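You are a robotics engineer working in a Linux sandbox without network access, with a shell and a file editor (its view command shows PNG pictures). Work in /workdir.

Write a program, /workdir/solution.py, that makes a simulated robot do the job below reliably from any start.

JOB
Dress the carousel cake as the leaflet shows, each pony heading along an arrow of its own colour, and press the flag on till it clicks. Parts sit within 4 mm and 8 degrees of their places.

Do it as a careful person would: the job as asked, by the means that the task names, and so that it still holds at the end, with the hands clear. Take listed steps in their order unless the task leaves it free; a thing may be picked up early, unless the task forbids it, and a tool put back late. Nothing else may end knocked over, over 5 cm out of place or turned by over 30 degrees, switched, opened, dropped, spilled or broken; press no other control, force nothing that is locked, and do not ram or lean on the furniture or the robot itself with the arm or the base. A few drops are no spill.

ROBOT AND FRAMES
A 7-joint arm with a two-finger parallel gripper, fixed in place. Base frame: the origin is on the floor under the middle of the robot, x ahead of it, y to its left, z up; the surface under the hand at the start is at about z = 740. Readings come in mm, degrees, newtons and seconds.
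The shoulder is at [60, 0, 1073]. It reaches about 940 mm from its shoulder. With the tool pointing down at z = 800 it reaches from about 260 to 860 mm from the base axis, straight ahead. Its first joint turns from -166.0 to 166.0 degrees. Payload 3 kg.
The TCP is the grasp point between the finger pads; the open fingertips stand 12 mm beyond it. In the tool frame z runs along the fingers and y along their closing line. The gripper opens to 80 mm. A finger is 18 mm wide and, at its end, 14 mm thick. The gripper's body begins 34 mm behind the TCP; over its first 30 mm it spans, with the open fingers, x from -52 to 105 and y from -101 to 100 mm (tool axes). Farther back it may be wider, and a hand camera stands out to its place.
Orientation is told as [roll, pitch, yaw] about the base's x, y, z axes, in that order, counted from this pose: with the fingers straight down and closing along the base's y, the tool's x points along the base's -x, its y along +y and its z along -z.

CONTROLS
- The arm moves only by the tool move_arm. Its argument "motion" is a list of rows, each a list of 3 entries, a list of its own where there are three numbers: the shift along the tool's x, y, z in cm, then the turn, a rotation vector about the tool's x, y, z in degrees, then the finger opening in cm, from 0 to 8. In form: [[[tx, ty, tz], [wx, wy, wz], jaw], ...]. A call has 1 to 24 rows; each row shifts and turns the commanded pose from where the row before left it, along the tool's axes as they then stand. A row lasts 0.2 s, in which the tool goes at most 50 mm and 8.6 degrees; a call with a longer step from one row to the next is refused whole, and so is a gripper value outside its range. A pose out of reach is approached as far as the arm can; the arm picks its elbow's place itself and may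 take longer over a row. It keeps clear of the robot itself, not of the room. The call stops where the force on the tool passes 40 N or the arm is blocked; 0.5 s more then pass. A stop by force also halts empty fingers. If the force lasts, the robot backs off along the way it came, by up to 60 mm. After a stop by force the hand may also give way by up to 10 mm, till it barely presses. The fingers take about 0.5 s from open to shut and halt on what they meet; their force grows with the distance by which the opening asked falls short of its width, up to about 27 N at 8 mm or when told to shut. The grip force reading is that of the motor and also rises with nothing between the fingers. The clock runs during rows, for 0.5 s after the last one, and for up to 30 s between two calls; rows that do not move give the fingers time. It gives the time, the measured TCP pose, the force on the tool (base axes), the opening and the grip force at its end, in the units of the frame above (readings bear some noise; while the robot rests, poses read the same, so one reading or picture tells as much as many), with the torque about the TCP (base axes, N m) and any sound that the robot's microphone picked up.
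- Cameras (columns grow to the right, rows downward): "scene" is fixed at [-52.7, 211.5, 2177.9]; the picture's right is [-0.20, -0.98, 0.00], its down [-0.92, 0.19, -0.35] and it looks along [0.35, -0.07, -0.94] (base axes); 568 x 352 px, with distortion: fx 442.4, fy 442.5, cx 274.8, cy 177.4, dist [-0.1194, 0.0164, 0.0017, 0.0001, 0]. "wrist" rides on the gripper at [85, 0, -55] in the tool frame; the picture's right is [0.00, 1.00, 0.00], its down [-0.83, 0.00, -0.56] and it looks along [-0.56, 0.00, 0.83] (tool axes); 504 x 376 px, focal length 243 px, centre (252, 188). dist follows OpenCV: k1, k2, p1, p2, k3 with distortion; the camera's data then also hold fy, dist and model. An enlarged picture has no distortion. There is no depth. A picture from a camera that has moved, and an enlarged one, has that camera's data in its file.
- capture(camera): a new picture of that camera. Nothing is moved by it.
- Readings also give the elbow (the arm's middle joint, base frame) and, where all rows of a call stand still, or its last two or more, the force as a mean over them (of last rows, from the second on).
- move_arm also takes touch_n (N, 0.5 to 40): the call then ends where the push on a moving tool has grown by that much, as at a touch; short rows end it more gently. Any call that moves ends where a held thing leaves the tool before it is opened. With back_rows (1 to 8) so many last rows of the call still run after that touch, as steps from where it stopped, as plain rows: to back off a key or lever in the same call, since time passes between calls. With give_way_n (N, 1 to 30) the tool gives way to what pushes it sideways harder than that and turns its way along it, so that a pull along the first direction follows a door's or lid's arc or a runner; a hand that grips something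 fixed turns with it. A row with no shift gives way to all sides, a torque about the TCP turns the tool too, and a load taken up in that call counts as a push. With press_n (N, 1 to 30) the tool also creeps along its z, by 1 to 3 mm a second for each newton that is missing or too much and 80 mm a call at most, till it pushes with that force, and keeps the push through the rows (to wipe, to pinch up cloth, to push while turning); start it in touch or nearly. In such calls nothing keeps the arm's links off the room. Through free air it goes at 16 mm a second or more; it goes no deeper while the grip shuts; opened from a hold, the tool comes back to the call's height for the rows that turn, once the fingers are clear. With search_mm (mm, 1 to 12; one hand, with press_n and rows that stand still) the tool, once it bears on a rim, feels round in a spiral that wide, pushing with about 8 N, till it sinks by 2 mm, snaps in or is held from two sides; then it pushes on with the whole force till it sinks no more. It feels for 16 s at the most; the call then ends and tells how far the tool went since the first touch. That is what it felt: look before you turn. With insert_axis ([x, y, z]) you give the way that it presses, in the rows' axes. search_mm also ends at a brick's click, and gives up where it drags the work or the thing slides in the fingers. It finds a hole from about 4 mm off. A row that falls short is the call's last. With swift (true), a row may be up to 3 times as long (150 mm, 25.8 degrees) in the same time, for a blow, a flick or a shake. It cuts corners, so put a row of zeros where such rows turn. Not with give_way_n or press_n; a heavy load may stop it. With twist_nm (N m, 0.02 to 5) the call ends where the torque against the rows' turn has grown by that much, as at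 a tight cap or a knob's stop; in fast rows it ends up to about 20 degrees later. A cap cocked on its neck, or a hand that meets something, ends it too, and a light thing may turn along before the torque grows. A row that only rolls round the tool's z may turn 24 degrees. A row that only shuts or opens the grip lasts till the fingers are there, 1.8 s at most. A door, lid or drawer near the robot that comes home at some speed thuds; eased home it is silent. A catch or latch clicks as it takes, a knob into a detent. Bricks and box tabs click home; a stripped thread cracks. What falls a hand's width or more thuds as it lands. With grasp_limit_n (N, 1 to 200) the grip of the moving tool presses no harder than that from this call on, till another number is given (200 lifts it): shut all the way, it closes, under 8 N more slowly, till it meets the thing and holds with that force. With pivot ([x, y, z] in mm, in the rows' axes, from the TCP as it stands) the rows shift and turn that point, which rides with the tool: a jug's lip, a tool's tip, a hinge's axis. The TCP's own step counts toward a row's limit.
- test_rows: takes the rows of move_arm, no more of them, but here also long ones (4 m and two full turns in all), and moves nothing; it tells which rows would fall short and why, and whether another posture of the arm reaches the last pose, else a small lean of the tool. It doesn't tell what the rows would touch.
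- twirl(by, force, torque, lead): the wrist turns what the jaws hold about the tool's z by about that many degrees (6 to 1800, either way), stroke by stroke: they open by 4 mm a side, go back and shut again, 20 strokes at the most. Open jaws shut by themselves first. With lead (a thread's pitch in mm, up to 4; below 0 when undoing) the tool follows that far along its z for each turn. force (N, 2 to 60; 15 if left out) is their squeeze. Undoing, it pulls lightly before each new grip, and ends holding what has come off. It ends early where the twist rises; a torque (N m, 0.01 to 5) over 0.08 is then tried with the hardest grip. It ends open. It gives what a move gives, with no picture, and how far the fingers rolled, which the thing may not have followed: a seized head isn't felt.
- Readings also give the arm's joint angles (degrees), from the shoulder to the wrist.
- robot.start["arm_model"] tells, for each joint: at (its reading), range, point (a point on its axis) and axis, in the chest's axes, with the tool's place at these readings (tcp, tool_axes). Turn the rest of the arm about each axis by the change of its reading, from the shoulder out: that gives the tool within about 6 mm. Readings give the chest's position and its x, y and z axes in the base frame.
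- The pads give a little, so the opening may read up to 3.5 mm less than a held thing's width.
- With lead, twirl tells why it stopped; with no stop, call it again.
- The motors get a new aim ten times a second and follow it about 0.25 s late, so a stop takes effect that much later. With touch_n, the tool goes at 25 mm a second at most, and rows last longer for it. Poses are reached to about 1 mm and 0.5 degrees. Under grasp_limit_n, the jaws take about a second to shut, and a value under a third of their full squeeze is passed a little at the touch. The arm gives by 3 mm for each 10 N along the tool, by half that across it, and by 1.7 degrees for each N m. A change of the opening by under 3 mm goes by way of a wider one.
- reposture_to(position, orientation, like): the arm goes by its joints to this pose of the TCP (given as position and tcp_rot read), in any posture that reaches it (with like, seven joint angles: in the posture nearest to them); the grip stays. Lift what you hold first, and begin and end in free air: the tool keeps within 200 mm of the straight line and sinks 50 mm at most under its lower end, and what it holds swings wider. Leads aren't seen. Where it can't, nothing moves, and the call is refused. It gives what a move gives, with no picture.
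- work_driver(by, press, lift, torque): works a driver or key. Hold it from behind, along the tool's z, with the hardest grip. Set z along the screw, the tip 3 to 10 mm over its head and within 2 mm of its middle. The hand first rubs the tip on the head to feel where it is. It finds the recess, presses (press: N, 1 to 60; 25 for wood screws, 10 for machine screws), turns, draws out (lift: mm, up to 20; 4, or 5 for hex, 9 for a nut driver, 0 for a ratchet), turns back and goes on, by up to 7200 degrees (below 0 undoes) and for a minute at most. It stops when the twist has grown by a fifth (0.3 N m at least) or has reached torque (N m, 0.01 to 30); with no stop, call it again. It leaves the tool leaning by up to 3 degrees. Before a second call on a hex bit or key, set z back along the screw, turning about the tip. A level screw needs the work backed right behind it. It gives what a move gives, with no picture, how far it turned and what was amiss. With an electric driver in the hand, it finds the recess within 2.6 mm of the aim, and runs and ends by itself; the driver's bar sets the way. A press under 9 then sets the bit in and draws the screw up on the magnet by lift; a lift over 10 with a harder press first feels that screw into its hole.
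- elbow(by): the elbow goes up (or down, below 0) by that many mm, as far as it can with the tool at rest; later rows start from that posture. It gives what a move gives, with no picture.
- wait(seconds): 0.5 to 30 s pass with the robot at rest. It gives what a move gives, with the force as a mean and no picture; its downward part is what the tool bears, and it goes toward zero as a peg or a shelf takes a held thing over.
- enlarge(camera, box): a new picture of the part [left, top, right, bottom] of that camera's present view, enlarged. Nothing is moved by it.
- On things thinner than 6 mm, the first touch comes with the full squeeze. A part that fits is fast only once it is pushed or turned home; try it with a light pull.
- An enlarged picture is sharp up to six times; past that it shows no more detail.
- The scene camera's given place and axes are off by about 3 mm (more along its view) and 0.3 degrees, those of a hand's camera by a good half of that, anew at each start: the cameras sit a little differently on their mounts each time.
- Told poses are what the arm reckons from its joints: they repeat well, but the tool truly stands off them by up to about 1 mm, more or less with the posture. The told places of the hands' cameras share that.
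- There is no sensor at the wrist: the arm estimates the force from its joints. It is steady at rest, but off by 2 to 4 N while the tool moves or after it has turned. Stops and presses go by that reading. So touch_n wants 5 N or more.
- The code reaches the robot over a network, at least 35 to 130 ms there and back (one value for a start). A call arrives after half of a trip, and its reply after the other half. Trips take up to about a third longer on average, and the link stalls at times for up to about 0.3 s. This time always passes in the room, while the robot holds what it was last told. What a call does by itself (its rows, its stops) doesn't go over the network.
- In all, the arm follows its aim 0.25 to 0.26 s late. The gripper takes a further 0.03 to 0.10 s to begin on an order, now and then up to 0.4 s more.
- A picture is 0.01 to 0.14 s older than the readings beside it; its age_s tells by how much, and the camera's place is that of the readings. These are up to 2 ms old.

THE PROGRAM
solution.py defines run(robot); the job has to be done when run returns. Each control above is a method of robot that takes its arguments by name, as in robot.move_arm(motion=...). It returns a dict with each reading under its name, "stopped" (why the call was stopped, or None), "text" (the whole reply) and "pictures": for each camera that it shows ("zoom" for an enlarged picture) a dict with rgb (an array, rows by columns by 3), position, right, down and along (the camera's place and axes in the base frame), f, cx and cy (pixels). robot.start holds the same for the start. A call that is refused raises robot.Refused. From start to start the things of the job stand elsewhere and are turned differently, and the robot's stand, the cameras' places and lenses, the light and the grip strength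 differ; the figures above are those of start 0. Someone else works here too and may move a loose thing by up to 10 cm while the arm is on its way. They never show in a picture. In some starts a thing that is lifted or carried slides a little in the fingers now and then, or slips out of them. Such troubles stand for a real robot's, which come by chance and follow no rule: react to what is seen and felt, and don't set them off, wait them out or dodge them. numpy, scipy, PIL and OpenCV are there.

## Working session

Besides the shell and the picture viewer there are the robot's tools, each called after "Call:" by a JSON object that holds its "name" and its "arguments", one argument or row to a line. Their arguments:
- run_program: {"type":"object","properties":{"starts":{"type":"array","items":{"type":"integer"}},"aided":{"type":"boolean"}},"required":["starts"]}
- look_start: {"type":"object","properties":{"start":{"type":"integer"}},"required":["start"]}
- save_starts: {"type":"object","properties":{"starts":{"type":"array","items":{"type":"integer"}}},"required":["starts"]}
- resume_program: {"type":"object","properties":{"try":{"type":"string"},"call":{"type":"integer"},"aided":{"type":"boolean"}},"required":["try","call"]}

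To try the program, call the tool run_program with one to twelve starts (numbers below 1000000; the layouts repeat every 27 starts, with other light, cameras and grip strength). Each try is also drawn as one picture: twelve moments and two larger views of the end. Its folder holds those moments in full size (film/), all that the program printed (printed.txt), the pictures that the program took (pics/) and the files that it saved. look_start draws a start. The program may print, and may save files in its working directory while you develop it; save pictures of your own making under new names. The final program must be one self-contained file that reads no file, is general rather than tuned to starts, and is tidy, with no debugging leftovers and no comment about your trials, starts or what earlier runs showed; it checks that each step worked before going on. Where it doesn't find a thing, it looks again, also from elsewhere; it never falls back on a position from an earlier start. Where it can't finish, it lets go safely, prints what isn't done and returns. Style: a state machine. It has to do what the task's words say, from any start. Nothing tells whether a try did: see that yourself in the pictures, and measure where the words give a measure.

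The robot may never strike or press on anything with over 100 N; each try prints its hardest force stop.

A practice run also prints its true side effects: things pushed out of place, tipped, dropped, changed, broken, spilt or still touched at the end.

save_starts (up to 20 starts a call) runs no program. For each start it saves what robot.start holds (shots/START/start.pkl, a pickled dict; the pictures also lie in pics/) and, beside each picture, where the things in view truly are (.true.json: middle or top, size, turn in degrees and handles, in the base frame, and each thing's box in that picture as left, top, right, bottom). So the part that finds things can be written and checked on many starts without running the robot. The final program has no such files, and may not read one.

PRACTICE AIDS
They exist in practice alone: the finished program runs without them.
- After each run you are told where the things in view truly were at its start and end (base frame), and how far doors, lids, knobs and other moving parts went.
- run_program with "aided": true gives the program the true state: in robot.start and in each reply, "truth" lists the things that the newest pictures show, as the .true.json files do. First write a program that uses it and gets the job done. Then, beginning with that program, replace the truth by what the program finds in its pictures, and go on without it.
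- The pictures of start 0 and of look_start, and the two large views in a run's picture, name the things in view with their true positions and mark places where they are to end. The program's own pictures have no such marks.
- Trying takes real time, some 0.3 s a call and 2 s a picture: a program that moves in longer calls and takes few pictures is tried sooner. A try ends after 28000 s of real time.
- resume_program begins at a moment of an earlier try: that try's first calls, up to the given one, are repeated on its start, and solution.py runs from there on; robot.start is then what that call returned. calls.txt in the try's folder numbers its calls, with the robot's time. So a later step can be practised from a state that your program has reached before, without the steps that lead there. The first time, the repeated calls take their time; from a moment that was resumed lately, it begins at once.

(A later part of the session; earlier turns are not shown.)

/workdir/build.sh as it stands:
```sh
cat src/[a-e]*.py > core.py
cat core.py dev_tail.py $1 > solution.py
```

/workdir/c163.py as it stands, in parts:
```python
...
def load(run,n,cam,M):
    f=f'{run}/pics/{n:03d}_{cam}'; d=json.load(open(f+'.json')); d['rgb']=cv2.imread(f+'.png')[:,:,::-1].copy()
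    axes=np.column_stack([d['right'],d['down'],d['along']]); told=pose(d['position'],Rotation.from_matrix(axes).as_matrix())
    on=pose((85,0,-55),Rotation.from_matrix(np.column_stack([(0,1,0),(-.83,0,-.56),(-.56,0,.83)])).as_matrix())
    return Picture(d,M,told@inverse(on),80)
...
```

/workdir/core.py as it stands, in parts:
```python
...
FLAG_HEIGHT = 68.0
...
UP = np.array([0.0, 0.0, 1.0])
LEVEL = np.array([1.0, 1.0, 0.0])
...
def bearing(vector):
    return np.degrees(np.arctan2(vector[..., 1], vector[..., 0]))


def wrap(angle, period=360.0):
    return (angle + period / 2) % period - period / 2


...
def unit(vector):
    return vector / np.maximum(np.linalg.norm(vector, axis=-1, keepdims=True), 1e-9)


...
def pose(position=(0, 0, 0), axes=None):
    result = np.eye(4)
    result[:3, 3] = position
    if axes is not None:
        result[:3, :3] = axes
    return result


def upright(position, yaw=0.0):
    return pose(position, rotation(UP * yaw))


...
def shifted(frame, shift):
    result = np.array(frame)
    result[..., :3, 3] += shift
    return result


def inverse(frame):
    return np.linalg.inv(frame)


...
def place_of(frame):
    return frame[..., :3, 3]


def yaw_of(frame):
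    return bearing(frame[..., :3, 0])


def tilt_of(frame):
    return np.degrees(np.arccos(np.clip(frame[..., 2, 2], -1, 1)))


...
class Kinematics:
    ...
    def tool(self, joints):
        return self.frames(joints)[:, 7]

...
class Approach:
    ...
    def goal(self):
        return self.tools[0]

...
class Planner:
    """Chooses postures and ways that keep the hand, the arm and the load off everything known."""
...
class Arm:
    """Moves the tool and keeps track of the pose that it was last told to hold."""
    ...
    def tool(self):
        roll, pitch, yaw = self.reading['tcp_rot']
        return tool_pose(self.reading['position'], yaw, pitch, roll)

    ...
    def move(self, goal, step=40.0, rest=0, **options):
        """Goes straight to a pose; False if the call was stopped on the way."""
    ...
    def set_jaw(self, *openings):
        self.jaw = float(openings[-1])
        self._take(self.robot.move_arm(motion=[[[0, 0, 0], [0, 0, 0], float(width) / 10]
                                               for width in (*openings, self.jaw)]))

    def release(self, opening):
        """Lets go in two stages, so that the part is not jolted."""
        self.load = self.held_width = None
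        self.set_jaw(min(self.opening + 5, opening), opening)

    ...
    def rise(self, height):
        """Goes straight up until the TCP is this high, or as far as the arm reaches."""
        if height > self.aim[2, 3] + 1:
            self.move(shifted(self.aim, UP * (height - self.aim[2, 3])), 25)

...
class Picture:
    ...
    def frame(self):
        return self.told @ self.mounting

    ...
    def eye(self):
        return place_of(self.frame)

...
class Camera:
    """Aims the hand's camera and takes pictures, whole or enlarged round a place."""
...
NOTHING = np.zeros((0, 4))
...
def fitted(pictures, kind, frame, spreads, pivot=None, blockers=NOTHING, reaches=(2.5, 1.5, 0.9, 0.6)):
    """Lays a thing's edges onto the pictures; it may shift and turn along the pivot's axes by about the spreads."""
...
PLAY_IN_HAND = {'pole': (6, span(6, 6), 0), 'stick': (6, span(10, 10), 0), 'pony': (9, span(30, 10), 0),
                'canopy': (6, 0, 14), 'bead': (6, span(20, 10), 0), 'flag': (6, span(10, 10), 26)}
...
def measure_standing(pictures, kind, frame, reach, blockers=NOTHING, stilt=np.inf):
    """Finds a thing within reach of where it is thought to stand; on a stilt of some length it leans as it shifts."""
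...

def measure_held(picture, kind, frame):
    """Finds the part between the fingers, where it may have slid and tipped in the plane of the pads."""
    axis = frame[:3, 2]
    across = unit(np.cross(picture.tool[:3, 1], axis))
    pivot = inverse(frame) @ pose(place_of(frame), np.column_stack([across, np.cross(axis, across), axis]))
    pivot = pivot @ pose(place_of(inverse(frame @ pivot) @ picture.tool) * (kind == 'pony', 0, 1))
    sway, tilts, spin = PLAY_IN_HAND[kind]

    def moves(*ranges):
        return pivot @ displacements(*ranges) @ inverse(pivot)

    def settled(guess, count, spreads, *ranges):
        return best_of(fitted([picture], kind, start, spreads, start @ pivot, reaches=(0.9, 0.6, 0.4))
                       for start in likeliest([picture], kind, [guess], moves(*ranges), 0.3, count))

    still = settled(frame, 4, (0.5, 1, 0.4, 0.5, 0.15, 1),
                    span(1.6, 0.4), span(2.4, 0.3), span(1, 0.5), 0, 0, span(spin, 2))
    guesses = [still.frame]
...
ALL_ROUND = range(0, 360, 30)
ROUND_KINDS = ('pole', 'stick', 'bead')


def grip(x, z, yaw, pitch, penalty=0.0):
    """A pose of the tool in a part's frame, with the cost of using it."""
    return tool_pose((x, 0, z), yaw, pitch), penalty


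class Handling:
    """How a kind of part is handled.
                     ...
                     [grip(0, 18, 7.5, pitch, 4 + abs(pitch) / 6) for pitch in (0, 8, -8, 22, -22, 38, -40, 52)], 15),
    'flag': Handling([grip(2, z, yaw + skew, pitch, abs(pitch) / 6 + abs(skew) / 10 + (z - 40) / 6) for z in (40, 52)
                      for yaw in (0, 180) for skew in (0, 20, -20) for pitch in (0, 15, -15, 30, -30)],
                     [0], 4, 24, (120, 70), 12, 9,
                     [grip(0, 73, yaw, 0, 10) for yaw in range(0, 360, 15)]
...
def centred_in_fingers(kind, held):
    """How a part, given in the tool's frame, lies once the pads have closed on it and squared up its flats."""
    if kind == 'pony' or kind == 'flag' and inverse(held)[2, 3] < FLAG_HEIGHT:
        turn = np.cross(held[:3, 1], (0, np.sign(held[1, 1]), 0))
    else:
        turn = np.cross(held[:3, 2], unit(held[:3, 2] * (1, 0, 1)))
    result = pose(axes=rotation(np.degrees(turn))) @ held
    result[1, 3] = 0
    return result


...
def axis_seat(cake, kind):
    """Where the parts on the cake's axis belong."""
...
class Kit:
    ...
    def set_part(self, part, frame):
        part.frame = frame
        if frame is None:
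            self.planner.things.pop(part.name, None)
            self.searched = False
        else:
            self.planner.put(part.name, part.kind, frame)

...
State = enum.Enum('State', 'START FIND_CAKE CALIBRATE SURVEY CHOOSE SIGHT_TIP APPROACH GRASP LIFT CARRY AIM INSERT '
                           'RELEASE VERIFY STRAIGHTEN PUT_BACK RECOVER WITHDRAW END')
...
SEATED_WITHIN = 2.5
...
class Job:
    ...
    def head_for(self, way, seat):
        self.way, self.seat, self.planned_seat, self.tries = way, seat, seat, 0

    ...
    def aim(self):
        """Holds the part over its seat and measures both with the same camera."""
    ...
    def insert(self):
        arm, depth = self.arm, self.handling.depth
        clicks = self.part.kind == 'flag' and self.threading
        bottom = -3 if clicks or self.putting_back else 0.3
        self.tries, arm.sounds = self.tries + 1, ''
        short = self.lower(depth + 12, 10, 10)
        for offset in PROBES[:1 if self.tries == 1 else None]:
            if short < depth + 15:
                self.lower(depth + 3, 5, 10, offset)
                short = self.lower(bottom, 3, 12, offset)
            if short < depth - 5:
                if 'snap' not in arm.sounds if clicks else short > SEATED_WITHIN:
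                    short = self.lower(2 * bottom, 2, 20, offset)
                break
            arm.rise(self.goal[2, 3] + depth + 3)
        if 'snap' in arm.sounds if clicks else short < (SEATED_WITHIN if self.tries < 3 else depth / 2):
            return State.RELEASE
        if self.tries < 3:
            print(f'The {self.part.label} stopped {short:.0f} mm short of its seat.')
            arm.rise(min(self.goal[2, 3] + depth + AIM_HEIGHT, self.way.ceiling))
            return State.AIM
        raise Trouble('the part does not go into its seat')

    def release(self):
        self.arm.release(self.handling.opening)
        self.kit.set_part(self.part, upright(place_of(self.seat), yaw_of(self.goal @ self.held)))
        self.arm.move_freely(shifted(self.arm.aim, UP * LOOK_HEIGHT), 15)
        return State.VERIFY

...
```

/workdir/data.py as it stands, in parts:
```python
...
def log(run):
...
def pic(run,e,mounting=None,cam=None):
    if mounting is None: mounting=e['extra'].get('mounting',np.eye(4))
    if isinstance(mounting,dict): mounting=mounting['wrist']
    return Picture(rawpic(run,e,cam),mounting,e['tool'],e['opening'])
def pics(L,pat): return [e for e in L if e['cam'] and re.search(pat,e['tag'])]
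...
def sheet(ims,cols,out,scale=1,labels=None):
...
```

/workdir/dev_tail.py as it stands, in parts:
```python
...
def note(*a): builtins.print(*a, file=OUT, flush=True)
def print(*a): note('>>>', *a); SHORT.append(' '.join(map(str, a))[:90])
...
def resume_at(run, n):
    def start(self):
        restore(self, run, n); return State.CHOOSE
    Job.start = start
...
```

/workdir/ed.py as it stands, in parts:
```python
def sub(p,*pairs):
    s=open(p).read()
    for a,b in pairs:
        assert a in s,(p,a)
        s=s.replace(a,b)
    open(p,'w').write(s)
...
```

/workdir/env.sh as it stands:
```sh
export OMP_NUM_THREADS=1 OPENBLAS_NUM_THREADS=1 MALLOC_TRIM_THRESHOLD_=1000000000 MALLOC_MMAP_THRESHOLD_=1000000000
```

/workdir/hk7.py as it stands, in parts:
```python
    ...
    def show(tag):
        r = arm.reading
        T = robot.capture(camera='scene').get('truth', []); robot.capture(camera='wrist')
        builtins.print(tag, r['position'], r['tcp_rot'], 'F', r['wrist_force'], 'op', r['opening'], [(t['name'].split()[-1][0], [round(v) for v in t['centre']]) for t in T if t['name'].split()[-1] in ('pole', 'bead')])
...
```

```bash
cd /workdir; . ./env.sh; cat > c193.py <<'E'
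from c163 import *
L=log('runs/039_start193'); x=[e for e in L if e['tag']=='bead:INSERT'][0]['extra']; M=x['mounting']; cake=x['cake']
print('M',place_of(M).round(1),'cake',place_of(cake).round(1))
tip=axis_seat(cake,'tip'); ims=[]
for r,ns in (('runs/038_start193',(409,425)),('runs/039_start193',[e['file'] for e in pics(L,'bead:SIGHT_TIP')])):
    for n in ns:
        p=load(r,n,'zoom',M); p.opening=42
        s=measure_standing([p],'tip',tip,11)
        f=fitted([p],'tip',s.frame,(4,4,4,0,0,0))
        print(r,n,'eye',p.eye.round(),round(s.support,2),place_of(s.frame).round(1),'free',round(f.support,2),place_of(f.frame).round(1))
        ims.append(vis.show(p,'tip',[s.frame],1))
for r,n in (('runs/038_start193',444),('runs/039_start193',pics(L,'bead:AIM')[0]['file'])):
    p=load(r,n,'zoom',M); p.opening=23.8
    s=measure_held(p,'bead',upright(place_of(p.tool)-UP*16,0))
    print(r,n,round(s.support,2),'foot-tool',place_of(s.frame-p.tool).round(1),'axis',np.degrees(s.frame[:2,2]).round(1),place_of(p.tool).round(1))
    ims.append(vis.show(p,'bead',[s.frame],1))
sheet(ims,3,'pics/s.png',0.9)
E
python3 c193.py; grep -n "'tip'" src/d2_models.py
```

```text
M [ 0.8  0.6 -0.5] cake [ 416.2 -381.8  751.4]
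runs/038_start193 409 eye [ 374. -369. 1146.] 0.84 [ 417.  -381.4 1025.6] free 0.88 [ 416.4 -381.2 1027.2]
runs/038_start193 425 eye [ 485. -451. 1086.] 0.75 [ 419.  -383.3 1025.9] free 0.79 [ 419.7 -384.  1026.6]
runs/039_start193 410 eye [ 372. -370. 1146.] 0.83 [ 416.5 -381.6 1025.6] free 0.89 [ 416.  -381.5 1027.2]
runs/039_start193 427 eye [ 484. -451. 1085.] 0.75 [ 418.3 -382.9 1026. ] free 0.8 [ 419.3 -383.9 1026.9]
runs/038_start193 444 0.77 foot-tool [ -0.2   0.2 -17.2] axis [0.1 0.1] [ 418.8 -382.4 1075.9]
runs/039_start193 454 0.79 foot-tool [ -0.9   0.9 -17. ] axis [0.1 0.1] [ 418.3 -382.8 1076.3]
156:    'tip': [Turned([(3.95, -11), (3.95, -3), (2.5, 0)], 0.3), Marks(ring(2.5, 0, 0.4))],
```

View /workdir/pics/s.png

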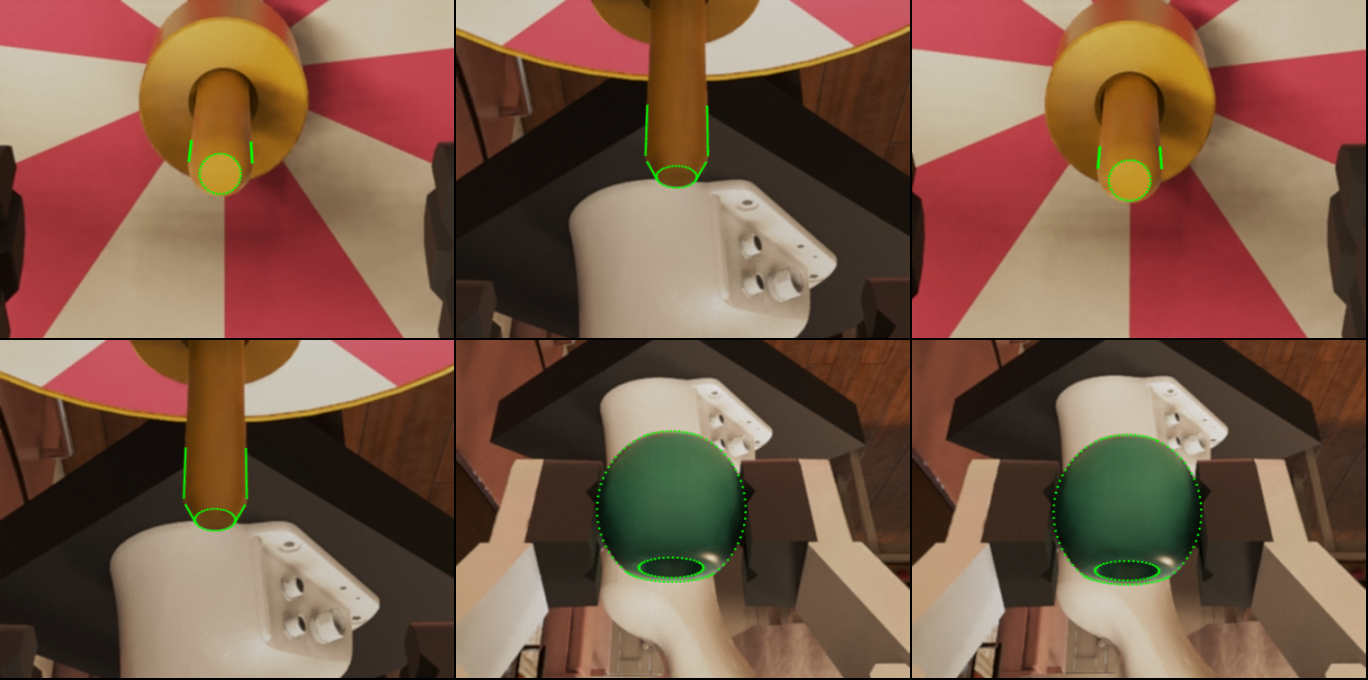

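```bash
cd /workdir; . ./env.sh; cat > c197.py <<'E'
from c163 import *
L=log('runs/039_start197'); x=[e for e in L if e['tag']=='flag:INSERT'][0]['extra']; M=x['mounting']; cake=x['cake']
A=pics(L,'flag:APPROACH')[-1]; f0=A['extra']['frame']
ims=[]
for r,ns in (('runs/038_start197',(486,492,497,504)),('runs/039_start197',[e['file'] for e in pics(L,'flag:(APPROACH|LIFT|AIM|VERIFY)') if e['call']=='enlarge'])):
    p=load(r,ns[0],'zoom',M); p.opening=24
    s=measure_standing([p],'flag',f0,5); ims.append(vis.show(p,'flag',[s.frame],1))
    print(r,'standing',round(s.support,2),place_of(s.frame).round(1),round(yaw_of(s.frame),1),'tool yaw',round(yaw_of(p.tool),1),place_of(p.tool).round(1))
    held=centred_in_fingers('flag',inverse(shifted(p.tool,UP*-45))@s.frame)
    for n in ns[1:3]:
        p=load(r,n,'zoom',M); p.opening=3.4
        s=measure_held(p,'flag',p.tool@held); ims.append(vis.show(p,'flag',[s.frame],1))
        print('  held',round(s.support,2),'yaw',round(yaw_of(s.frame),1),'tool',round(yaw_of(p.tool),1),'prior',round(yaw_of(p.tool@held),1),'tilt',round(tilt_of(s.frame),1))
        print('     scan',[(a,round(fitted([p],'flag',s.frame@upright((0,0,0),a),(.5,1,.4,.5,.15,.01),reaches=(.9,.6,.4)).support,2)) for a in range(-12,13,3)])
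        held=inverse(p.tool)@s.frame
    p=load(r,ns[3],'zoom',M); p.opening=24
    s=measure_standing([p],'flag',axis_seat(cake,'flag'),9,NOTHING,210); ims.append(vis.show(p,'flag',[s.frame],1))
    print('  verify',round(s.support,2),round(yaw_of(s.frame),1),'wanted',round(yaw_of(axis_seat(cake,'flag')),1),'tool',round(yaw_of(p.tool),1))
sheet(ims,4,'pics/s.png',0.9)
E
python3 c197.py; grep -n "'flag'" -A3 src/d2_models.py
```

```text
runs/038_start197 standing 0.63 [534.8  19.7 752.4] 40.1 tool yaw -120.2 [536.7  20.2 836.6]
  held 0.61 yaw 62.8 tool -119.8 prior 59.8 tilt 3.2
     scan [(-12, np.float64(0.54)), (-9, np.float64(0.58)), (-6, np.float64(0.6)), (-3, np.float64(0.6)), (0, np.float64(0.61)), (3, np.float64(0.55)), (6, np.float64(0.54)), (9, np.float64(0.55)), (12, np.float64(0.57))]
  held 0.63 yaw -86.7 tool 90.7 prior -86.7 tilt 0.6
     scan [(-12, np.float64(0.58)), (-9, np.float64(0.6)), (-6, np.float64(0.61)), (-3, np.float64(0.62)), (0, np.float64(0.63)), (3, np.float64(0.58)), (6, np.float64(0.56)), (9, np.float64(0.57)), (12, np.float64(0.59))]
  verify 0.69 -98.0 wanted -89.7 tool 88.6
runs/039_start197 standing 0.62 [534.7  19.8 752.3] 39.9 tool yaw -120.0 [536.1  21.  837. ]
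  held 0.59 yaw 55.0 tool -119.9 prior 59.6 tilt 0.2
     scan [(-12, np.float64(0.53)), (-9, np.float64(0.51)), (-6, np.float64(0.51)), (-3, np.float64(0.54)), (0, np.float64(0.59)), (3, np.float64(0.58)), (6, np.float64(0.58)), (9, np.float64(0.54)), (12, np.float64(0.52))]
  held 0.61 yaw -90.2 tool 95.3 prior -89.7 tilt 0.1
     scan [(-12, np.float64(0.53)), (-9, np.float64(0.54)), (-6, np.float64(0.54)), (-3, np.float64(0.55)), (0, np.float64(0.61)), (3, np.float64(0.6)), (6, np.float64(0.6)), (9, np.float64(0.59)), (12, np.float64(0.55))]
  verify 0.68 -90.0 wanted -89.7 tool 95.9
167:    'flag': [Turned([(7.9, 0), (7.9, 21), (1.95, 24.5), (1.95, 62)]), Ball(3.4, 64.3),
168-             Marks(ring(7.9, 0, 1), ring(7.9, 21, 1)), Plate([(2, 37.2), (37.9, 48.5), (2, 60.2)], 1.3)],
169-}
```

View /workdir/pics/s.png

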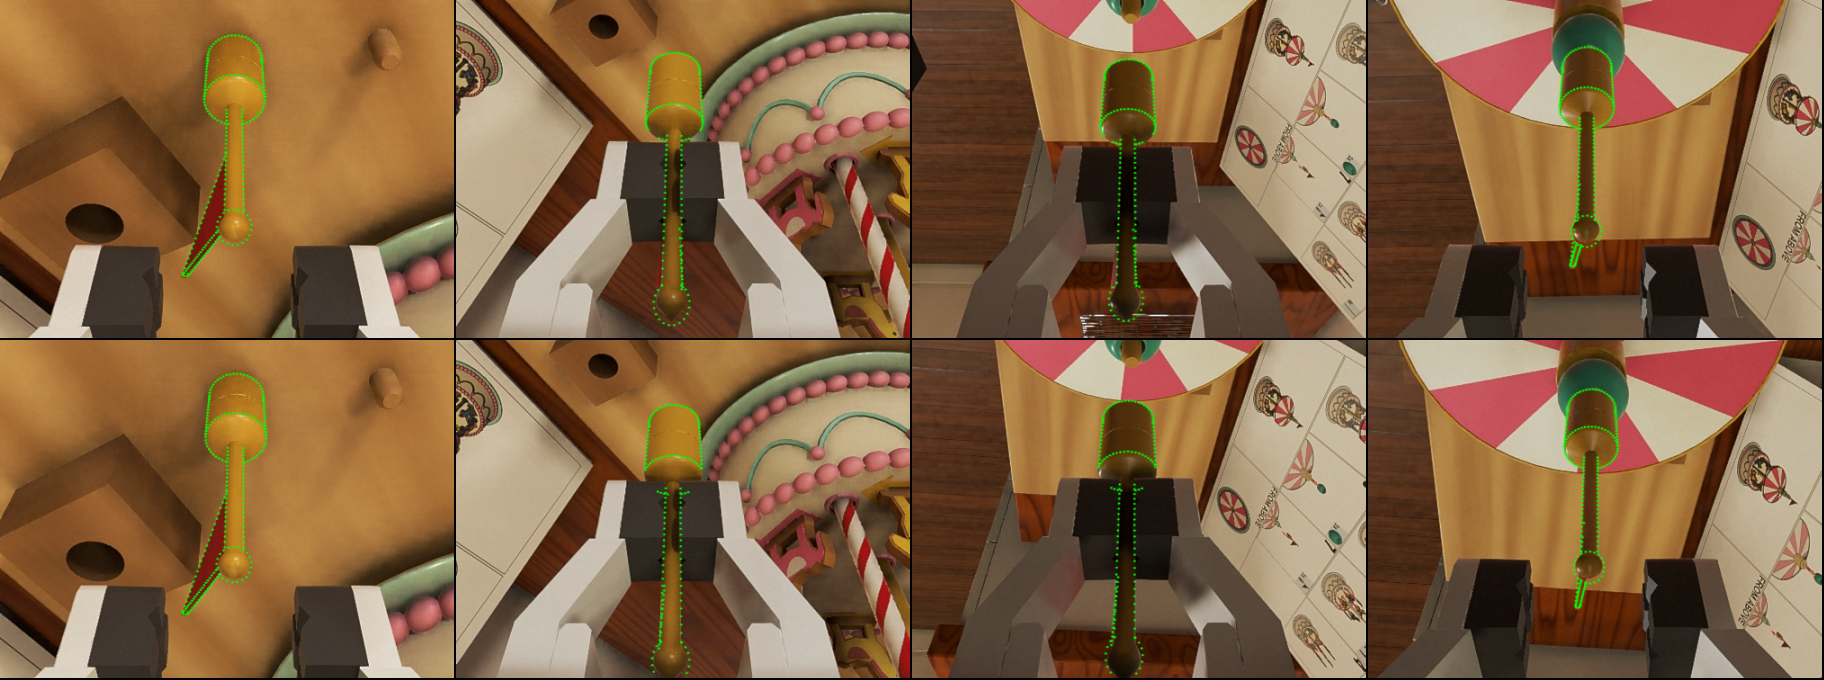

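```bash
cd /workdir; . ./env.sh; cat > ev_skew.py <<'E'
from data import *
for r in sorted(glob.glob('runs/025_*')+glob.glob('runs/026_*')+glob.glob('runs/035_*')+glob.glob('runs/036_*')+glob.glob('runs/039_*')):
    L=log(r)
    I=[e for e in L if e['tag']=='flag:INSERT' and e['extra']['seat'][2,3]>900]
    if not I: continue
    n=I[0]['n']
    A=[e for e in pics(L,'flag:APPROACH') if e['n']<n and e['call']=='enlarge'][-1]
    G=[e for e in L if e['tag']=='flag:GRASP' and e['n']<n][-1]
    V=[e for e in pics(L,'flag:VERIFY') if e['n']>n]
    if not V: continue
    s=measure_standing([pic(r,A)],'flag',A['extra']['frame'],5)
    g=inverse(s.frame)@G['tool']
    v=measure_standing([pic(r,V[0])],'flag',V[0]['extra']['frame'],9,NOTHING,210)
    ty=lambda t: bearing(t[:3,1])-90
    skew=wrap(yaw_of(s.frame)-ty(G['tool'])); res=wrap(yaw_of(v.frame)-ty(I[-1]['tool'])); bel=wrap(yaw_of(I[-1]['tool']@I[-1]['extra']['held'])-ty(I[-1]['tool']))
    away=abs(skew)>90
    f=lambda a: wrap(a-180*away)
    print(r[5:].ljust(13),'away' if away else 'to  ','x %.0f z %.0f pitch %3.0f'%(g[0,3],g[2,3],np.degrees(np.arcsin(G['tool'][2,0]))),'skew %5.1f believed %5.1f really %5.1f | final err %5.1f sup %.2f'%(f(skew),f(bel),f(res),wrap(yaw_of(v.frame)-yaw_of(axis_seat(V[0]['extra']['cake'],'flag'))),v.support))
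E
python3 ev_skew.py | sort -k2,2 -k10,10n
```

```text
025_start72   away x 0 z 39 pitch   0 skew  -0.2 believed  -0.2 really  -1.3 | final err  -0.3 sup 0.70
025_start79   away x 0 z 41 pitch  30 skew  -0.2 believed  -0.2 really   0.2 | final err   0.1 sup 0.71
025_start40   away x 0 z 41 pitch  -0 skew  -0.1 believed  -0.0 really  -0.1 | final err  -0.2 sup 0.72
036_start39   away x 2 z 40 pitch  -0 skew  -0.1 believed  -0.0 really  -0.4 | final err  -0.1 sup 0.76
025_start34   away x 1 z 40 pitch  15 skew  -0.0 believed  -0.0 really  -0.5 | final err  -0.2 sup 0.73
025_start36   away x -0 z 40 pitch  -0 skew   0.0 believed   0.0 really  -2.2 | final err  -0.2 sup 0.69
025_start41   away x 0 z 41 pitch   0 skew   0.0 believed   0.0 really   1.8 | final err  -0.0 sup 0.67
025_start57   away x -0 z 40 pitch  30 skew  -0.0 believed  -0.0 really  -0.1 | final err  -0.1 sup 0.69
036_start72   away x 2 z 40 pitch   0 skew  -0.0 believed   0.0 really   0.0 | final err  -0.1 sup 0.75
025_start39   away x -0 z 40 pitch   0 skew   0.1 believed   0.1 really   0.3 | final err  -0.2 sup 0.72
036_start36   away x 2 z 40 pitch   0 skew   0.2 believed  -0.0 really  -2.2 | final err  -0.4 sup 0.69
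036_start58   away x 4 z 60 pitch -15 skew  19.9 believed   5.0 really   4.0 | final err  -0.8 sup 0.68
036_start73   away x 5 z 45 pitch -30 skew  20.0 believed  -1.0 really  -1.1 | final err  -0.2 sup 0.65
025_start73   away x 0 z 40 pitch -30 skew  20.1 believed   5.7 really   5.4 | final err  -0.1 sup 0.64
025_start35   to   x 0 z 40 pitch  -0 skew -19.9 believed   0.4 really  -5.5 | final err  -5.8 sup 0.76
025_start38   to   x -1 z 40 pitch   0 skew   0.2 believed   4.1 really  -1.4 | final err  -5.1 sup 0.70
036_start167  away x 2 z 40 pitch   0 skew -20.2 believed  -4.9 really  -5.8 | final err  -0.8 sup 0.67
035_start124  away x 2 z 52 pitch -22 skew -20.0 believed  -2.5 really  -2.7 | final err   0.2 sup 0.66
026_start113  away x -0 z 40 pitch  -0 skew -19.9 believed  -4.2 really  -2.5 | final err   2.2 sup 0.51
035_start167  away x 2 z 41 pitch   0 skew -19.9 believed  -0.4 really   2.1 | final err   0.5 sup 0.68
026_start131  away x -0 z 40 pitch  -0 skew  -0.3 believed  -0.3 really  -1.4 | final err  -0.1 sup 0.65
035_start117  away x 2 z 40 pitch   0 skew  -0.2 believed   0.0 really  -0.2 | final err   0.1 sup 0.76
026_start130  away x 1 z 40 pitch  15 skew  -0.1 believed  -0.1 really   0.0 | final err   0.0 sup 0.72
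035_start131  away x 2 z 40 pitch   8 skew  -0.1 believed  -0.0 really  -1.2 | final err  -0.1 sup 0.67
035_start168  away x 2 z 40 pitch   0 skew  -0.1 believed   0.0 really  -0.4 | final err   0.1 sup 0.76
026_start114  away x 0 z 40 pitch   0 skew   0.0 believed   0.0 really  -1.1 | final err  -0.0 sup 0.70
035_start123  away x 2 z 40 pitch   7 skew   0.0 believed   0.0 really  -0.2 | final err  -0.1 sup 0.75
036_start157  away x 1 z 44 pitch  15 skew   0.0 believed   0.0 really   0.0 | final err  -0.2 sup 0.78
026_start117  away x 0 z 39 pitch   0 skew   0.1 believed   0.1 really   0.5 | final err   0.0 sup 0.77
026_start123  away x -1 z 40 pitch  -0 skew   0.1 believed   0.1 really   0.0 | final err  -0.1 sup 0.73
026_start132  away x 0 z 40 pitch   0 skew   0.1 believed   0.1 really  -0.0 | final err  -0.2 sup 0.71
035_start132  away x 2 z 41 pitch  -8 skew   0.1 believed  -0.0 really   0.2 | final err  -0.1 sup 0.76
036_start141  away x 2 z 40 pitch   0 skew   0.1 believed   0.0 really   2.2 | final err   0.2 sup 0.70
035_start130  away x 2 z 40 pitch  11 skew   0.2 believed  -0.0 really   0.5 | final err   0.1 sup 0.70
035_start181  away x 3 z 41 pitch -30 skew  19.9 believed   3.0 really   4.7 | final err   1.2 sup 0.57
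036_start154  away x 6 z 48 pitch -30 skew  20.0 believed   1.8 really   0.3 | final err  -2.1 sup 0.53
036_start181  away x 6 z 46 pitch -30 skew  20.0 believed  -6.1 really  -2.9 | final err   5.2 sup 0.58
026_start112  away x -0 z 51 pitch -15 skew  20.1 believed   5.7 really   5.9 | final err  -0.0 sup 0.66
035_start164  away x 3 z 40 pitch  -0 skew  20.2 believed  -4.2 really  -4.4 | final err   0.2 sup 0.71
036_start164  away x 2 z 40 pitch   0 skew  20.2 believed   5.0 really   5.6 | final err   0.4 sup 0.78
039_start193  away x 2 z 52 pitch -15 skew  20.2 believed   5.0 really   5.1 | final err   0.0 sup 0.64
039_start197  to   x 2 z 40 pitch   0 skew -20.2 believed  -5.1 really  -5.8 | final err  -0.3 sup 0.68
026_start116  to   x 0 z 40 pitch   0 skew -20.1 believed  -3.9 really  -4.2 | final err  -0.3 sup 0.75
036_start116  to   x 2 z 41 pitch  -0 skew -20.0 believed  -2.2 really   0.7 | final err   0.9 sup 0.76
026_start124  to   x 0 z 40 pitch  30 skew -19.9 believed -11.7 really   0.5 | final err  12.3 sup 0.72
026_start134  to   x -1 z 40 pitch   0 skew -19.9 believed  -7.8 really  -7.6 | final err  -0.3 sup 0.76
026_start125  to   x 0 z 40 pitch  15 skew   0.0 believed   0.0 really   0.0 | final err   0.0 sup 0.77
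035_start125  to   x 3 z 40 pitch  19 skew   0.1 believed   0.0 really   1.8 | final err  -0.1 sup 0.79
```

```bash
cd /workdir; . ./env.sh; cat > hk7.py <<'E'


def run(robot):
    import builtins
    pl = Planner(pickle.load(open('/workdir/runs/039_start197/log.pkl', 'rb'))[0]['reply'])
    arm = Arm(robot, pl); cam = Camera(robot, arm)
    def show(tag):
        r = arm.reading
        T = robot.capture(camera='scene').get('truth', []) + robot.capture(camera='wrist').get('truth', [])
        builtins.print(tag, r['tcp_rot'], r['ft_torque'], 'op', r['opening'], r.get('heard'), sorted({(t['name'].split()[-1][0:2], *[round(v) for v in t['centre']], t['yaw']) for t in T if t['name'].split()[-1] in ('pole', 'canopy', 'flag')}))
    show('at')
    arm.jaw = 24
    for turn in (12, -24):
        arm.move(shifted(arm.aim, UP * (1054 - arm.aim[2, 3])), 10, touch_n=10)
        arm.set_jaw(0); show('shut')
        axis = place_of(arm.aim) + arm.aim[:3, 0] * 2
        arm.move(pose(axis) @ upright((0, 0, 0), turn) @ pose(-axis) @ arm.aim, 2, touch_n=10); show(turn)
        arm.release(24); arm.rise(1099); show('open')
E
sh build.sh hk7.py
```

```text
(no output)
```

Call:
{"name": "resume_program", "arguments": {
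  "try": "039_start197",
  "call": 477,
  "aided": true
}}

```text
start 197: the program ran to its end; ended at 741 s after 25 calls; force stops 0; side effects: none; picture: runs/043_start197/film.png
truly, at the start (base frame, mm): iced cake middle [505.0, 217.0, 791.0], turned -90.0 degrees; pink pony biscuit middle [419.0, 602.0, 782.0], turned -90.0 degrees; blue pony biscuit middle [499.0, 515.0, 782.0], turned -90.0 degrees; yellow pony biscuit middle [579.0, 602.0, 782.0], turned 90.0 degrees; pink pony biscuit middle [579.0, 515.0, 782.0], turned 90.0 degrees; blue pony biscuit middle [499.0, 602.0, 782.0], turned -90.0 degrees; yellow pony biscuit middle [419.0, 515.0, 782.0], turned -90.0 degrees; candy stick middle [419.0, 442.0, 819.0], turned -90.0 degrees; candy stick middle [499.0, 442.0, 819.0], turned -90.0 degrees; candy stick middle [579.0, 442.0, 819.0], turned -90.0 degrees; candy stick middle [419.0, 387.0, 819.0], turned -90.0 degrees; candy stick middle [499.0, 387.0, 819.0], turned -90.0 degrees; candy stick middle [579.0, 387.0, 819.0], turned -90.0 degrees; centre pole middle [592.0, 35.0, 863.0], turned -90.0 degrees; striped canopy middle [453.0, -148.0, 788.0], turned -76.0 degrees; wooden bead middle [362.0, 9.0, 762.0], turned -18.0 degrees
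truly, at the end (base frame, mm): iced cake middle [505.0, 217.0, 791.0], turned -90.0 degrees; pink pony biscuit middle [540.0, 156.0, 846.0], turned 30.0 degrees; blue pony biscuit middle [435.0, 216.0, 846.0], turned -90.0 degrees; yellow pony biscuit middle [470.0, 156.0, 846.0], turned -30.0 degrees; candy stick middle [445.0, 182.0, 871.0], turned -152.0 degrees; candy stick middle [505.0, 147.0, 871.0], turned -93.0 degrees; candy stick middle [444.0, 252.0, 871.0], turned -122.0 degrees; centre pole middle [504.0, 216.0, 915.0], turned -102.0 degrees; striped canopy middle [505.0, 216.0, 958.0], turned -42.0 degrees; wooden bead middle [505.0, 216.0, 1004.0], turned -77.0 degrees; pennant flag middle [501.0, 202.0, 1049.0], turned -102.0 degrees; cake parts board middle [502.0, 217.0, 758.0], turned -90.0 degrees
at [0.0, 0.3, -84.2] [0.12, -0.04, -0.06] op 23.8 None [('ca', 505, 216, 958, -30.0), ('fl', 505, 201, 1049, -90.0), ('po', 505, 216, 915, -90.0)]
shut [0.1, -0.1, -84.1] [-0.18, 0.23, 0.07] op 3.4 None [('ca', 505, 216, 958, -30.0), ('fl', 505, 201, 1049, -90.0), ('po', 505, 216, 915, -90.0)]
12 [0.0, -0.1, -71.8] [0.2, -0.29, -0.07] op 3.4 None [('ca', 505, 216, 958, -18.0), ('fl', 508, 202, 1049, -78.0), ('po', 505, 216, 915, -78.0)]
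open [0.0, -0.1, -71.9] [0.24, -0.23, -0.3] op 23.8 None [('ca', 504, 216, 958, -18.0), ('fl', 508, 202, 1049, -78.0), ('po', 505, 216, 915, -78.0)]
shut [0.0, -0.1, -71.9] [-0.1, -0.04, 0.14] op 3.4 None [('ca', 506, 217, 958, -18.0), ('fl', 509, 202, 1049, -78.0), ('po', 505, 216, 915, -78.0)]
-24 [0.0, 0.0, -96.2] [0.01, 0.23, 0.2] op 3.4 None [('ca', 505, 216, 958, -42.0), ('fl', 502, 201, 1049, -102.0), ('po', 505, 216, 915, -102.0)]
open [0.1, 0.0, -96.2] [-0.09, 0.36, 0.21] op 23.8 None [('ca', 505, 216, 958, -42.0), ('fl', 501, 202, 1049, -102.0), ('po', 504, 216, 915, -102.0)]
```

```bash
cd /workdir; . ./env.sh; cp good_037.py solution.py; python3 - <<'E'
from ed import *
sub('src/d4_measuring.py',('''    sway, tilts, spin = PLAY_IN_HAND[kind]
''','''    sway, tilts, spin = PLAY_IN_HAND[kind]
    if kind == 'flag' and mast_hides_pennant(inverse(picture.tool) @ frame):
        spin = 0
'''),('''def measure_held(''','''def mast_hides_pennant(held):
    """Whether the pennant of a flag, given in the tool's frame, points straight away from the camera."""
    return held[0, 0] < 0 and abs(held[1, 0]) < 0.18


def measure_held('''))
sub('src/e1_transfers.py',('''    if kind == 'pony' or kind == 'flag' and inverse(held)[2, 3] < FLAG_HEIGHT:
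        turn = np.cross(held[:3, 1], (0, np.sign(held[1, 1]), 0))
''','''    if kind == 'pony' or kind == 'flag' and inverse(held)[2, 3] < FLAG_HEIGHT:
        turn = SQUARING[kind] * np.cross(held[:3, 1], (0, np.sign(held[1, 1]), 0))
'''),('''ROUND_KINDS = ('pole', 'stick', 'bead')
''','''ROUND_KINDS = ('pole', 'stick', 'bead')
# The share of a flat part's skew that the pads take out; the pennant has play between them, as its mast is thicker.
SQUARING = {'pony': 1.0, 'flag': 0.8}
'''),('''    'flag': Handling([grip(2, z, yaw + skew, pitch, abs(pitch) / 6 + abs(skew) / 10 + (z - 40) / 6) for z in (40, 52)
                      for yaw in (0, 180) for skew in (0, 20, -20) for pitch in (0, 15, -15, 30, -30)],
''','''    'flag': Handling([grip(2, z, yaw + skew, pitch, abs(pitch) / 6 + abs(skew) / 10 + (z - 40) / 6 + 2 * (yaw == 0))
                      for z in (40, 52) for yaw in (0, 180) for skew in (0, 20, -20)
                      for pitch in (0, 15, -15, 30, -30)],
'''))
sub('src/e3_job.py',('''        if 'snap' in arm.sounds if clicks else short < (SEATED_WITHIN if self.tries < 3 else depth / 2):
            return State.RELEASE
''','''        # A part that binds on the pole would lift the pole with it, but slides home by itself when it is let go.
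        allowed = depth - 5 if self.threading else SEATED_WITHIN if self.tries < 3 else depth / 2
        if 'snap' in arm.sounds if clicks else short < allowed:
            return State.RELEASE
'''))
E
sh build.sh; cp good_037.py solution.py; python3 - <<'E'
from core import *
for yaw in (0,20,-20,180,200):
    for pitch in (0,30,-30):
        t,_=grip(2,40,yaw,pitch); h=centred_in_fingers('flag',inverse(t)); f=t@h
        print(yaw,pitch,'hidden',mast_hides_pennant(h),'turned by',round(yaw_of(f),1),'tilt',round(tilt_of(f),1),end=' | ')
    print()
E
cat simplan.py | head -70; grep -n "def lower" -A34 src/e3_job.py
```

```text
0 0 hidden True turned by 0.0 tilt 0.0 | 0 30 hidden True turned by 0.0 tilt 0.0 | 0 -30 hidden True turned by 0.0 tilt 0.0 | 
20 0 hidden True turned by 15.7 tilt 0.0 | 20 30 hidden True turned by 15.7 tilt 0.0 | 20 -30 hidden True turned by 15.7 tilt 0.0 | 
-20 0 hidden True turned by -15.7 tilt 0.0 | -20 30 hidden True turned by -15.7 tilt 0.0 | -20 -30 hidden True turned by -15.7 tilt 0.0 | 
180 0 hidden False turned by -0.0 tilt 0.0 | 180 30 hidden False turned by -0.0 tilt 0.0 | 180 -30 hidden False turned by -0.0 tilt 0.0 | 
200 0 hidden False turned by 15.7 tilt 0.0 | 200 30 hidden False turned by 15.7 tilt 0.0 | 200 -30 hidden False turned by 15.7 tilt 0.0 | 
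from core import *
import pickle,json,glob,sys,time
START=pickle.load(open('shots/0/start.pkl','rb'))
def layout(s):
    T=[t for f in ('scene',) for t in json.load(open(f'shots/{s}/pics/000_{f}.true.json'))['things']]
    c=[t for t in T if t['name']=='iced cake'][0]; cake=upright((*c['centre'][:2],752),c['yaw']+90)
    T0=json.load(open('shots/0/pics/000_scene.true.json'))['things']; c0=upright((415,125,752),0); P=[]
    for t in T0:
        lab=[l for l in ('pink pony','blue pony','yellow pony','stick','pole') if l in t['name']]
        if lab: P.append((lab[0],cake@inverse(c0)@upright((*t['centre'][:2],752),t['yaw'])))
    return cake,P
def build(cake,board,P):
    pl=Planner(START); kit=Kit(pl); kit.set_board(board); kit.set_cake(cake); pl.surveyed=True
    for lab,f in P: kit.found([p for p in kit.lost if p.label==lab][0],f)
    return kit
def from_survey(r):
    S=pickle.load(open(r+'/survey.pkl','rb'))
    return build(S['cake'],S['board'],[(n.rstrip('0123456789 '),f) for n,f in S['parts'].items()])
def random_kit(seed):
    g=np.random.default_rng(seed); cake,P=layout(seed%27)
    can=np.array([g.uniform(-56,44),g.uniform(-410,-310),0]); 
    def spot(others):
        while True:
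            p=np.array([g.uniform(-147,130),g.uniform(-280,-100),0.])
            if g.random()<.15: p=np.array([g.uniform(160,175),g.uniform(-25,95),-12.])
            if np.hypot(*p[:2])>148 and np.linalg.norm(p-can)>110 and np.abs(p[:2]-(87,-182)).max()>38 and all(np.hypot(p[0]-x,p[1]+182)>19 for x in (-9,-89)) and all(np.linalg.norm(p-o)>44 for o in others): return p
    b=spot([]); f=spot([b])
    P+=[('canopy',cake@upright(can,g.uniform(0,360))),('bead',cake@upright(b)),('flag',cake@upright(f,g.uniform(0,360)))]
    return build(cake,cake@pose((-3.7,-1,0)),P)
def describe(kit): return ' '.join(f"{p.name}{np.round(place_of(inverse(kit.cake)@p.frame))[:2].astype(int)}"+(f'/{yaw_of(inverse(kit.cake)@p.frame):.0f}' if p.kind=='flag' else '') for p in kit.of('bead','flag'))
def simulate(kit,quick=True):
    pl=kit.planner; K=pl.kinematics; out=[describe(kit),'|']; ok=True
    q=pl.approaches([tool_pose(place_of(kit.cake)+UP*400,yaw_of(kit.cake))],0,80)[0].hover
    for n in range(40):
        if kit.step is None: break
        if quick and kit.tidied and kit.step in ('pony','stick'):
            for i,p in enumerate(kit.of(kit.step)): kit.set_part(p,(pony_seat if p.kind=='pony' else stick_seat)(kit.cake,i)); p.seated=True
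            continue
        if quick and kit.step=='pony':
            t=kit.parking()
            if t is None: kit.tidied=True; continue
        else: t=kit.next_transfer()
        if t is None: out.append(f'NONE {kit.step}'); ok=False; break
        p=t.part; h=HANDLING[p.kind]; r0=True
        if p.kind in LOOSE_KINDS and kit.on_cake(t.seat): r0=pl.route(q,t.place.hover,h.opening,None); q=t.place.hover
        r1=pl.route(q,t.pick.hover,h.opening,None); del pl.things[p.name]
        r2=pl.route(t.pick.hover,t.place.hover,h.width,placed(inverse(t.pick.goal)@p.frame,SHAPES[p.kind]))
        q=t.place.hover; kit.set_part(p,t.seat); p.seated=kit.on_cake(t.seat); p.moves+=1
        if p.kind=='pole': kit.tidied=False
        good=bool(r0 and r1 and r2); ok&=good
        if p.kind not in ('stick','pony') or not p.seated or not good or t.cost>20: out.append(f"{'' if p.seated else 'park-'}{p.kind}:{t.cost:.0f}"+('' if good else f'!ROUTE{int(bool(r0))}{int(bool(r1))}{int(bool(r2))}'))
    return ok,' '.join(out)
if __name__=='__main__':
    quick=sys.argv[1]=='q'
    for a in sys.argv[2:]:
        t=time.time(); kit=random_kit(int(a)) if a.isdigit() else from_survey('runs/'+a)
        ok,s=simulate(kit,quick); print('ok  ' if ok else 'FAIL',a,s,f'{time.time()-t:.0f}s',flush=True)
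339:    def lower(self, height, step, force, offset=0.0):
340-        """Moves gently to a height over the seat, and tells how high over it the part has stopped."""
341-        arm = self.arm
342-        arm.move(arm.corrected(shifted(self.goal, UP * height + offset), self.foot), step, touch_n=force)
343-        return arm.tool[2, 3] - self.goal[2, 3]
344-
345-    def insert(self):
346-        arm, depth = self.arm, self.handling.depth
347-        clicks = self.part.kind == 'flag' and self.threading
348-        bottom = -3 if clicks or self.putting_back else 0.3
349-        self.tries, arm.sounds = self.tries + 1, ''
350-        short = self.lower(depth + 12, 10, 10)
351-        for offset in PROBES[:1 if self.tries == 1 else None]:
352-            if short < depth + 15:
353-                self.lower(depth + 3, 5, 10, offset)
354-                short = self.lower(bottom, 3, 12, offset)
355-            if short < depth - 5:
356-                if 'snap' not in arm.sounds if clicks else short > SEATED_WITHIN:
357-                    short = self.lower(2 * bottom, 2, 20, offset)
358-                break
359-            arm.rise(self.goal[2, 3] + depth + 3)
360-        # A part that binds on the pole would lift the pole with it, but slides home by itself when it is let go.
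361-        allowed = depth - 5 if self.threading else SEATED_WITHIN if self.tries < 3 else depth / 2
362-        if 'snap' in arm.sounds if clicks else short < allowed:
363-            return State.RELEASE
364-        if self.tries < 3:
365-            print(f'The {self.part.label} stopped {short:.0f} mm short of its seat.')
366-            arm.rise(min(self.goal[2, 3] + depth + AIM_HEIGHT, self.way.ceiling))
367-            return State.AIM
368-        raise Trouble('the part does not go into its seat')
369-
370-    def release(self):
371-        self.arm.release(self.handling.opening)
372-        self.kit.set_part(self.part, upright(place_of(self.seat), yaw_of(self.goal @ self.held)))
373-        self.arm.move_freely(shifted(self.arm.aim, UP * LOOK_HEIGHT), 15)
```

```bash
cd /workdir; . ./env.sh; cat > hk8.py <<'E'


OFFS = [(3, 0), (-3, 0), (4, 0), (-4, 0), (0, 4), (5, 0), (-5, 0), (3, 3), (6, 0), (-6, 0), (7, 0), (-7, 0)]
RUN, CALL = '039_start193', 379
_pl0 = Planner.__init__
def _pl(self, start):
    _pl0(self, start if 'arm_model' in start else pickle.load(open(f'/workdir/runs/{RUN}/log.pkl', 'rb'))[0]['reply'])
Planner.__init__ = _pl
resume_at(RUN, CALL)
def truth(job):
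    T = job.arm.robot.capture(camera='scene').get('truth', [])
    return [(t['name'].split()[-1][:2], *[round(v) for v in t['centre']]) for t in T if t['name'].split()[-1] in ('pole', 'canopy', 'bead')]
def HOOK(job, name):
    p = job.part
    if not p or p.kind != 'bead': return
    if name == 'insert': note('   ## short', round(job.arm.tool[2, 3] - job.goal[2, 3], 1), 'op', job.arm.opening, truth(job))
    if name == 'verify' and p.seated and job.arm.column is None:
        note('   ## seated', truth(job))
        if not OFFS: return State.END
        t = job.transfer; t.pick = t.place; p.seated = False; p.mishaps = 0
        a, c = OFFS.pop(0); d = unit(t.place.goal[:3, 0] * LEVEL); note('## OFFSET', a, c)
        here = place_of(job.goal @ job.held)
        job.kit.set_part(p, upright((*here[:2], t.seat[2, 3]), yaw_of(t.seat)))
        job.carried_to = []; job.head_for(t.place, shifted(p.frame, a * d + c * np.cross(UP, d)))
        return State.APPROACH
    if name == 'recover' and not job.arm.holding: return State.END
E
sh build.sh hk8.py
```

```text
(no output)
```

Call:
{"name": "resume_program", "arguments": {
  "try": "039_start193",
  "call": 379,
  "aided": true
}}

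```text
start 193: the program ran to its end; ended at 617 s after 15 calls; force stops 0; side effects: none; picture: runs/044_start193/film.png
truly, at the start (base frame, mm): iced cake middle [417.0, -382.0, 791.0], turned -135.0 degrees; pink pony biscuit middle [629.0, -49.0, 782.0], turned -135.0 degrees; blue pony biscuit middle [624.0, -167.0, 782.0], turned -135.0 degrees; yellow pony biscuit middle [743.0, -162.0, 782.0], turned 45.0 degrees; pink pony biscuit middle [681.0, -224.0, 782.0], turned 45.0 degrees; blue pony biscuit middle [686.0, -106.0, 782.0], turned -135.0 degrees; yellow pony biscuit middle [568.0, -111.0, 782.0], turned -135.0 degrees; candy stick middle [516.0, -162.0, 819.0], turned -135.0 degrees; candy stick middle [573.0, -219.0, 819.0], turned -135.0 degrees; candy stick middle [629.0, -276.0, 819.0], turned -135.0 degrees; candy stick middle [477.0, -201.0, 819.0], turned -135.0 degrees; candy stick middle [534.0, -258.0, 819.0], turned -135.0 degrees; candy stick middle [591.0, -314.0, 819.0], turned -135.0 degrees; centre pole middle [350.0, -572.0, 863.0], turned -135.0 degrees; striped canopy middle [123.0, -658.0, 788.0], turned 170.0 degrees; wooden bead middle [581.0, -464.0, 750.0], turned -21.0 degrees
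truly, at the end (base frame, mm): iced cake middle [417.0, -382.0, 791.0], turned -135.0 degrees; pink pony biscuit middle [435.0, -314.0, 846.0], turned 165.0 degrees; blue pony biscuit middle [367.0, -332.0, 846.0], turned -135.0 degrees; yellow pony biscuit middle [485.0, -363.0, 846.0], turned 105.0 degrees; pink pony biscuit middle [399.0, -449.0, 846.0], turned -15.0 degrees; blue pony biscuit middle [467.0, -430.0, 846.0], turned 45.0 degrees; yellow pony biscuit middle [350.0, -399.0, 846.0], turned -75.0 degrees; candy stick middle [436.0, -450.0, 871.0], turned 165.0 degrees; candy stick middle [485.0, -400.0, 871.0], turned -135.0 degrees; candy stick middle [350.0, -364.0, 871.0], turned 166.0 degrees; candy stick middle [367.0, -431.0, 871.0], turned -167.0 degrees; centre pole middle [417.0, -382.0, 915.0], turned -120.0 degrees; striped canopy middle [418.0, -382.0, 958.0], turned -135.0 degrees; wooden bead middle [581.0, -464.0, 750.0], turned -21.0 degrees; pennant flag middle [534.0, -500.0, 774.0], turned -34.0 degrees; cake parts board middle [415.0, -380.0, 758.0], turned -135.0 degrees
GRASP, bead: the fingers met something | Not done: bead, flag. [19s 106MB]
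```

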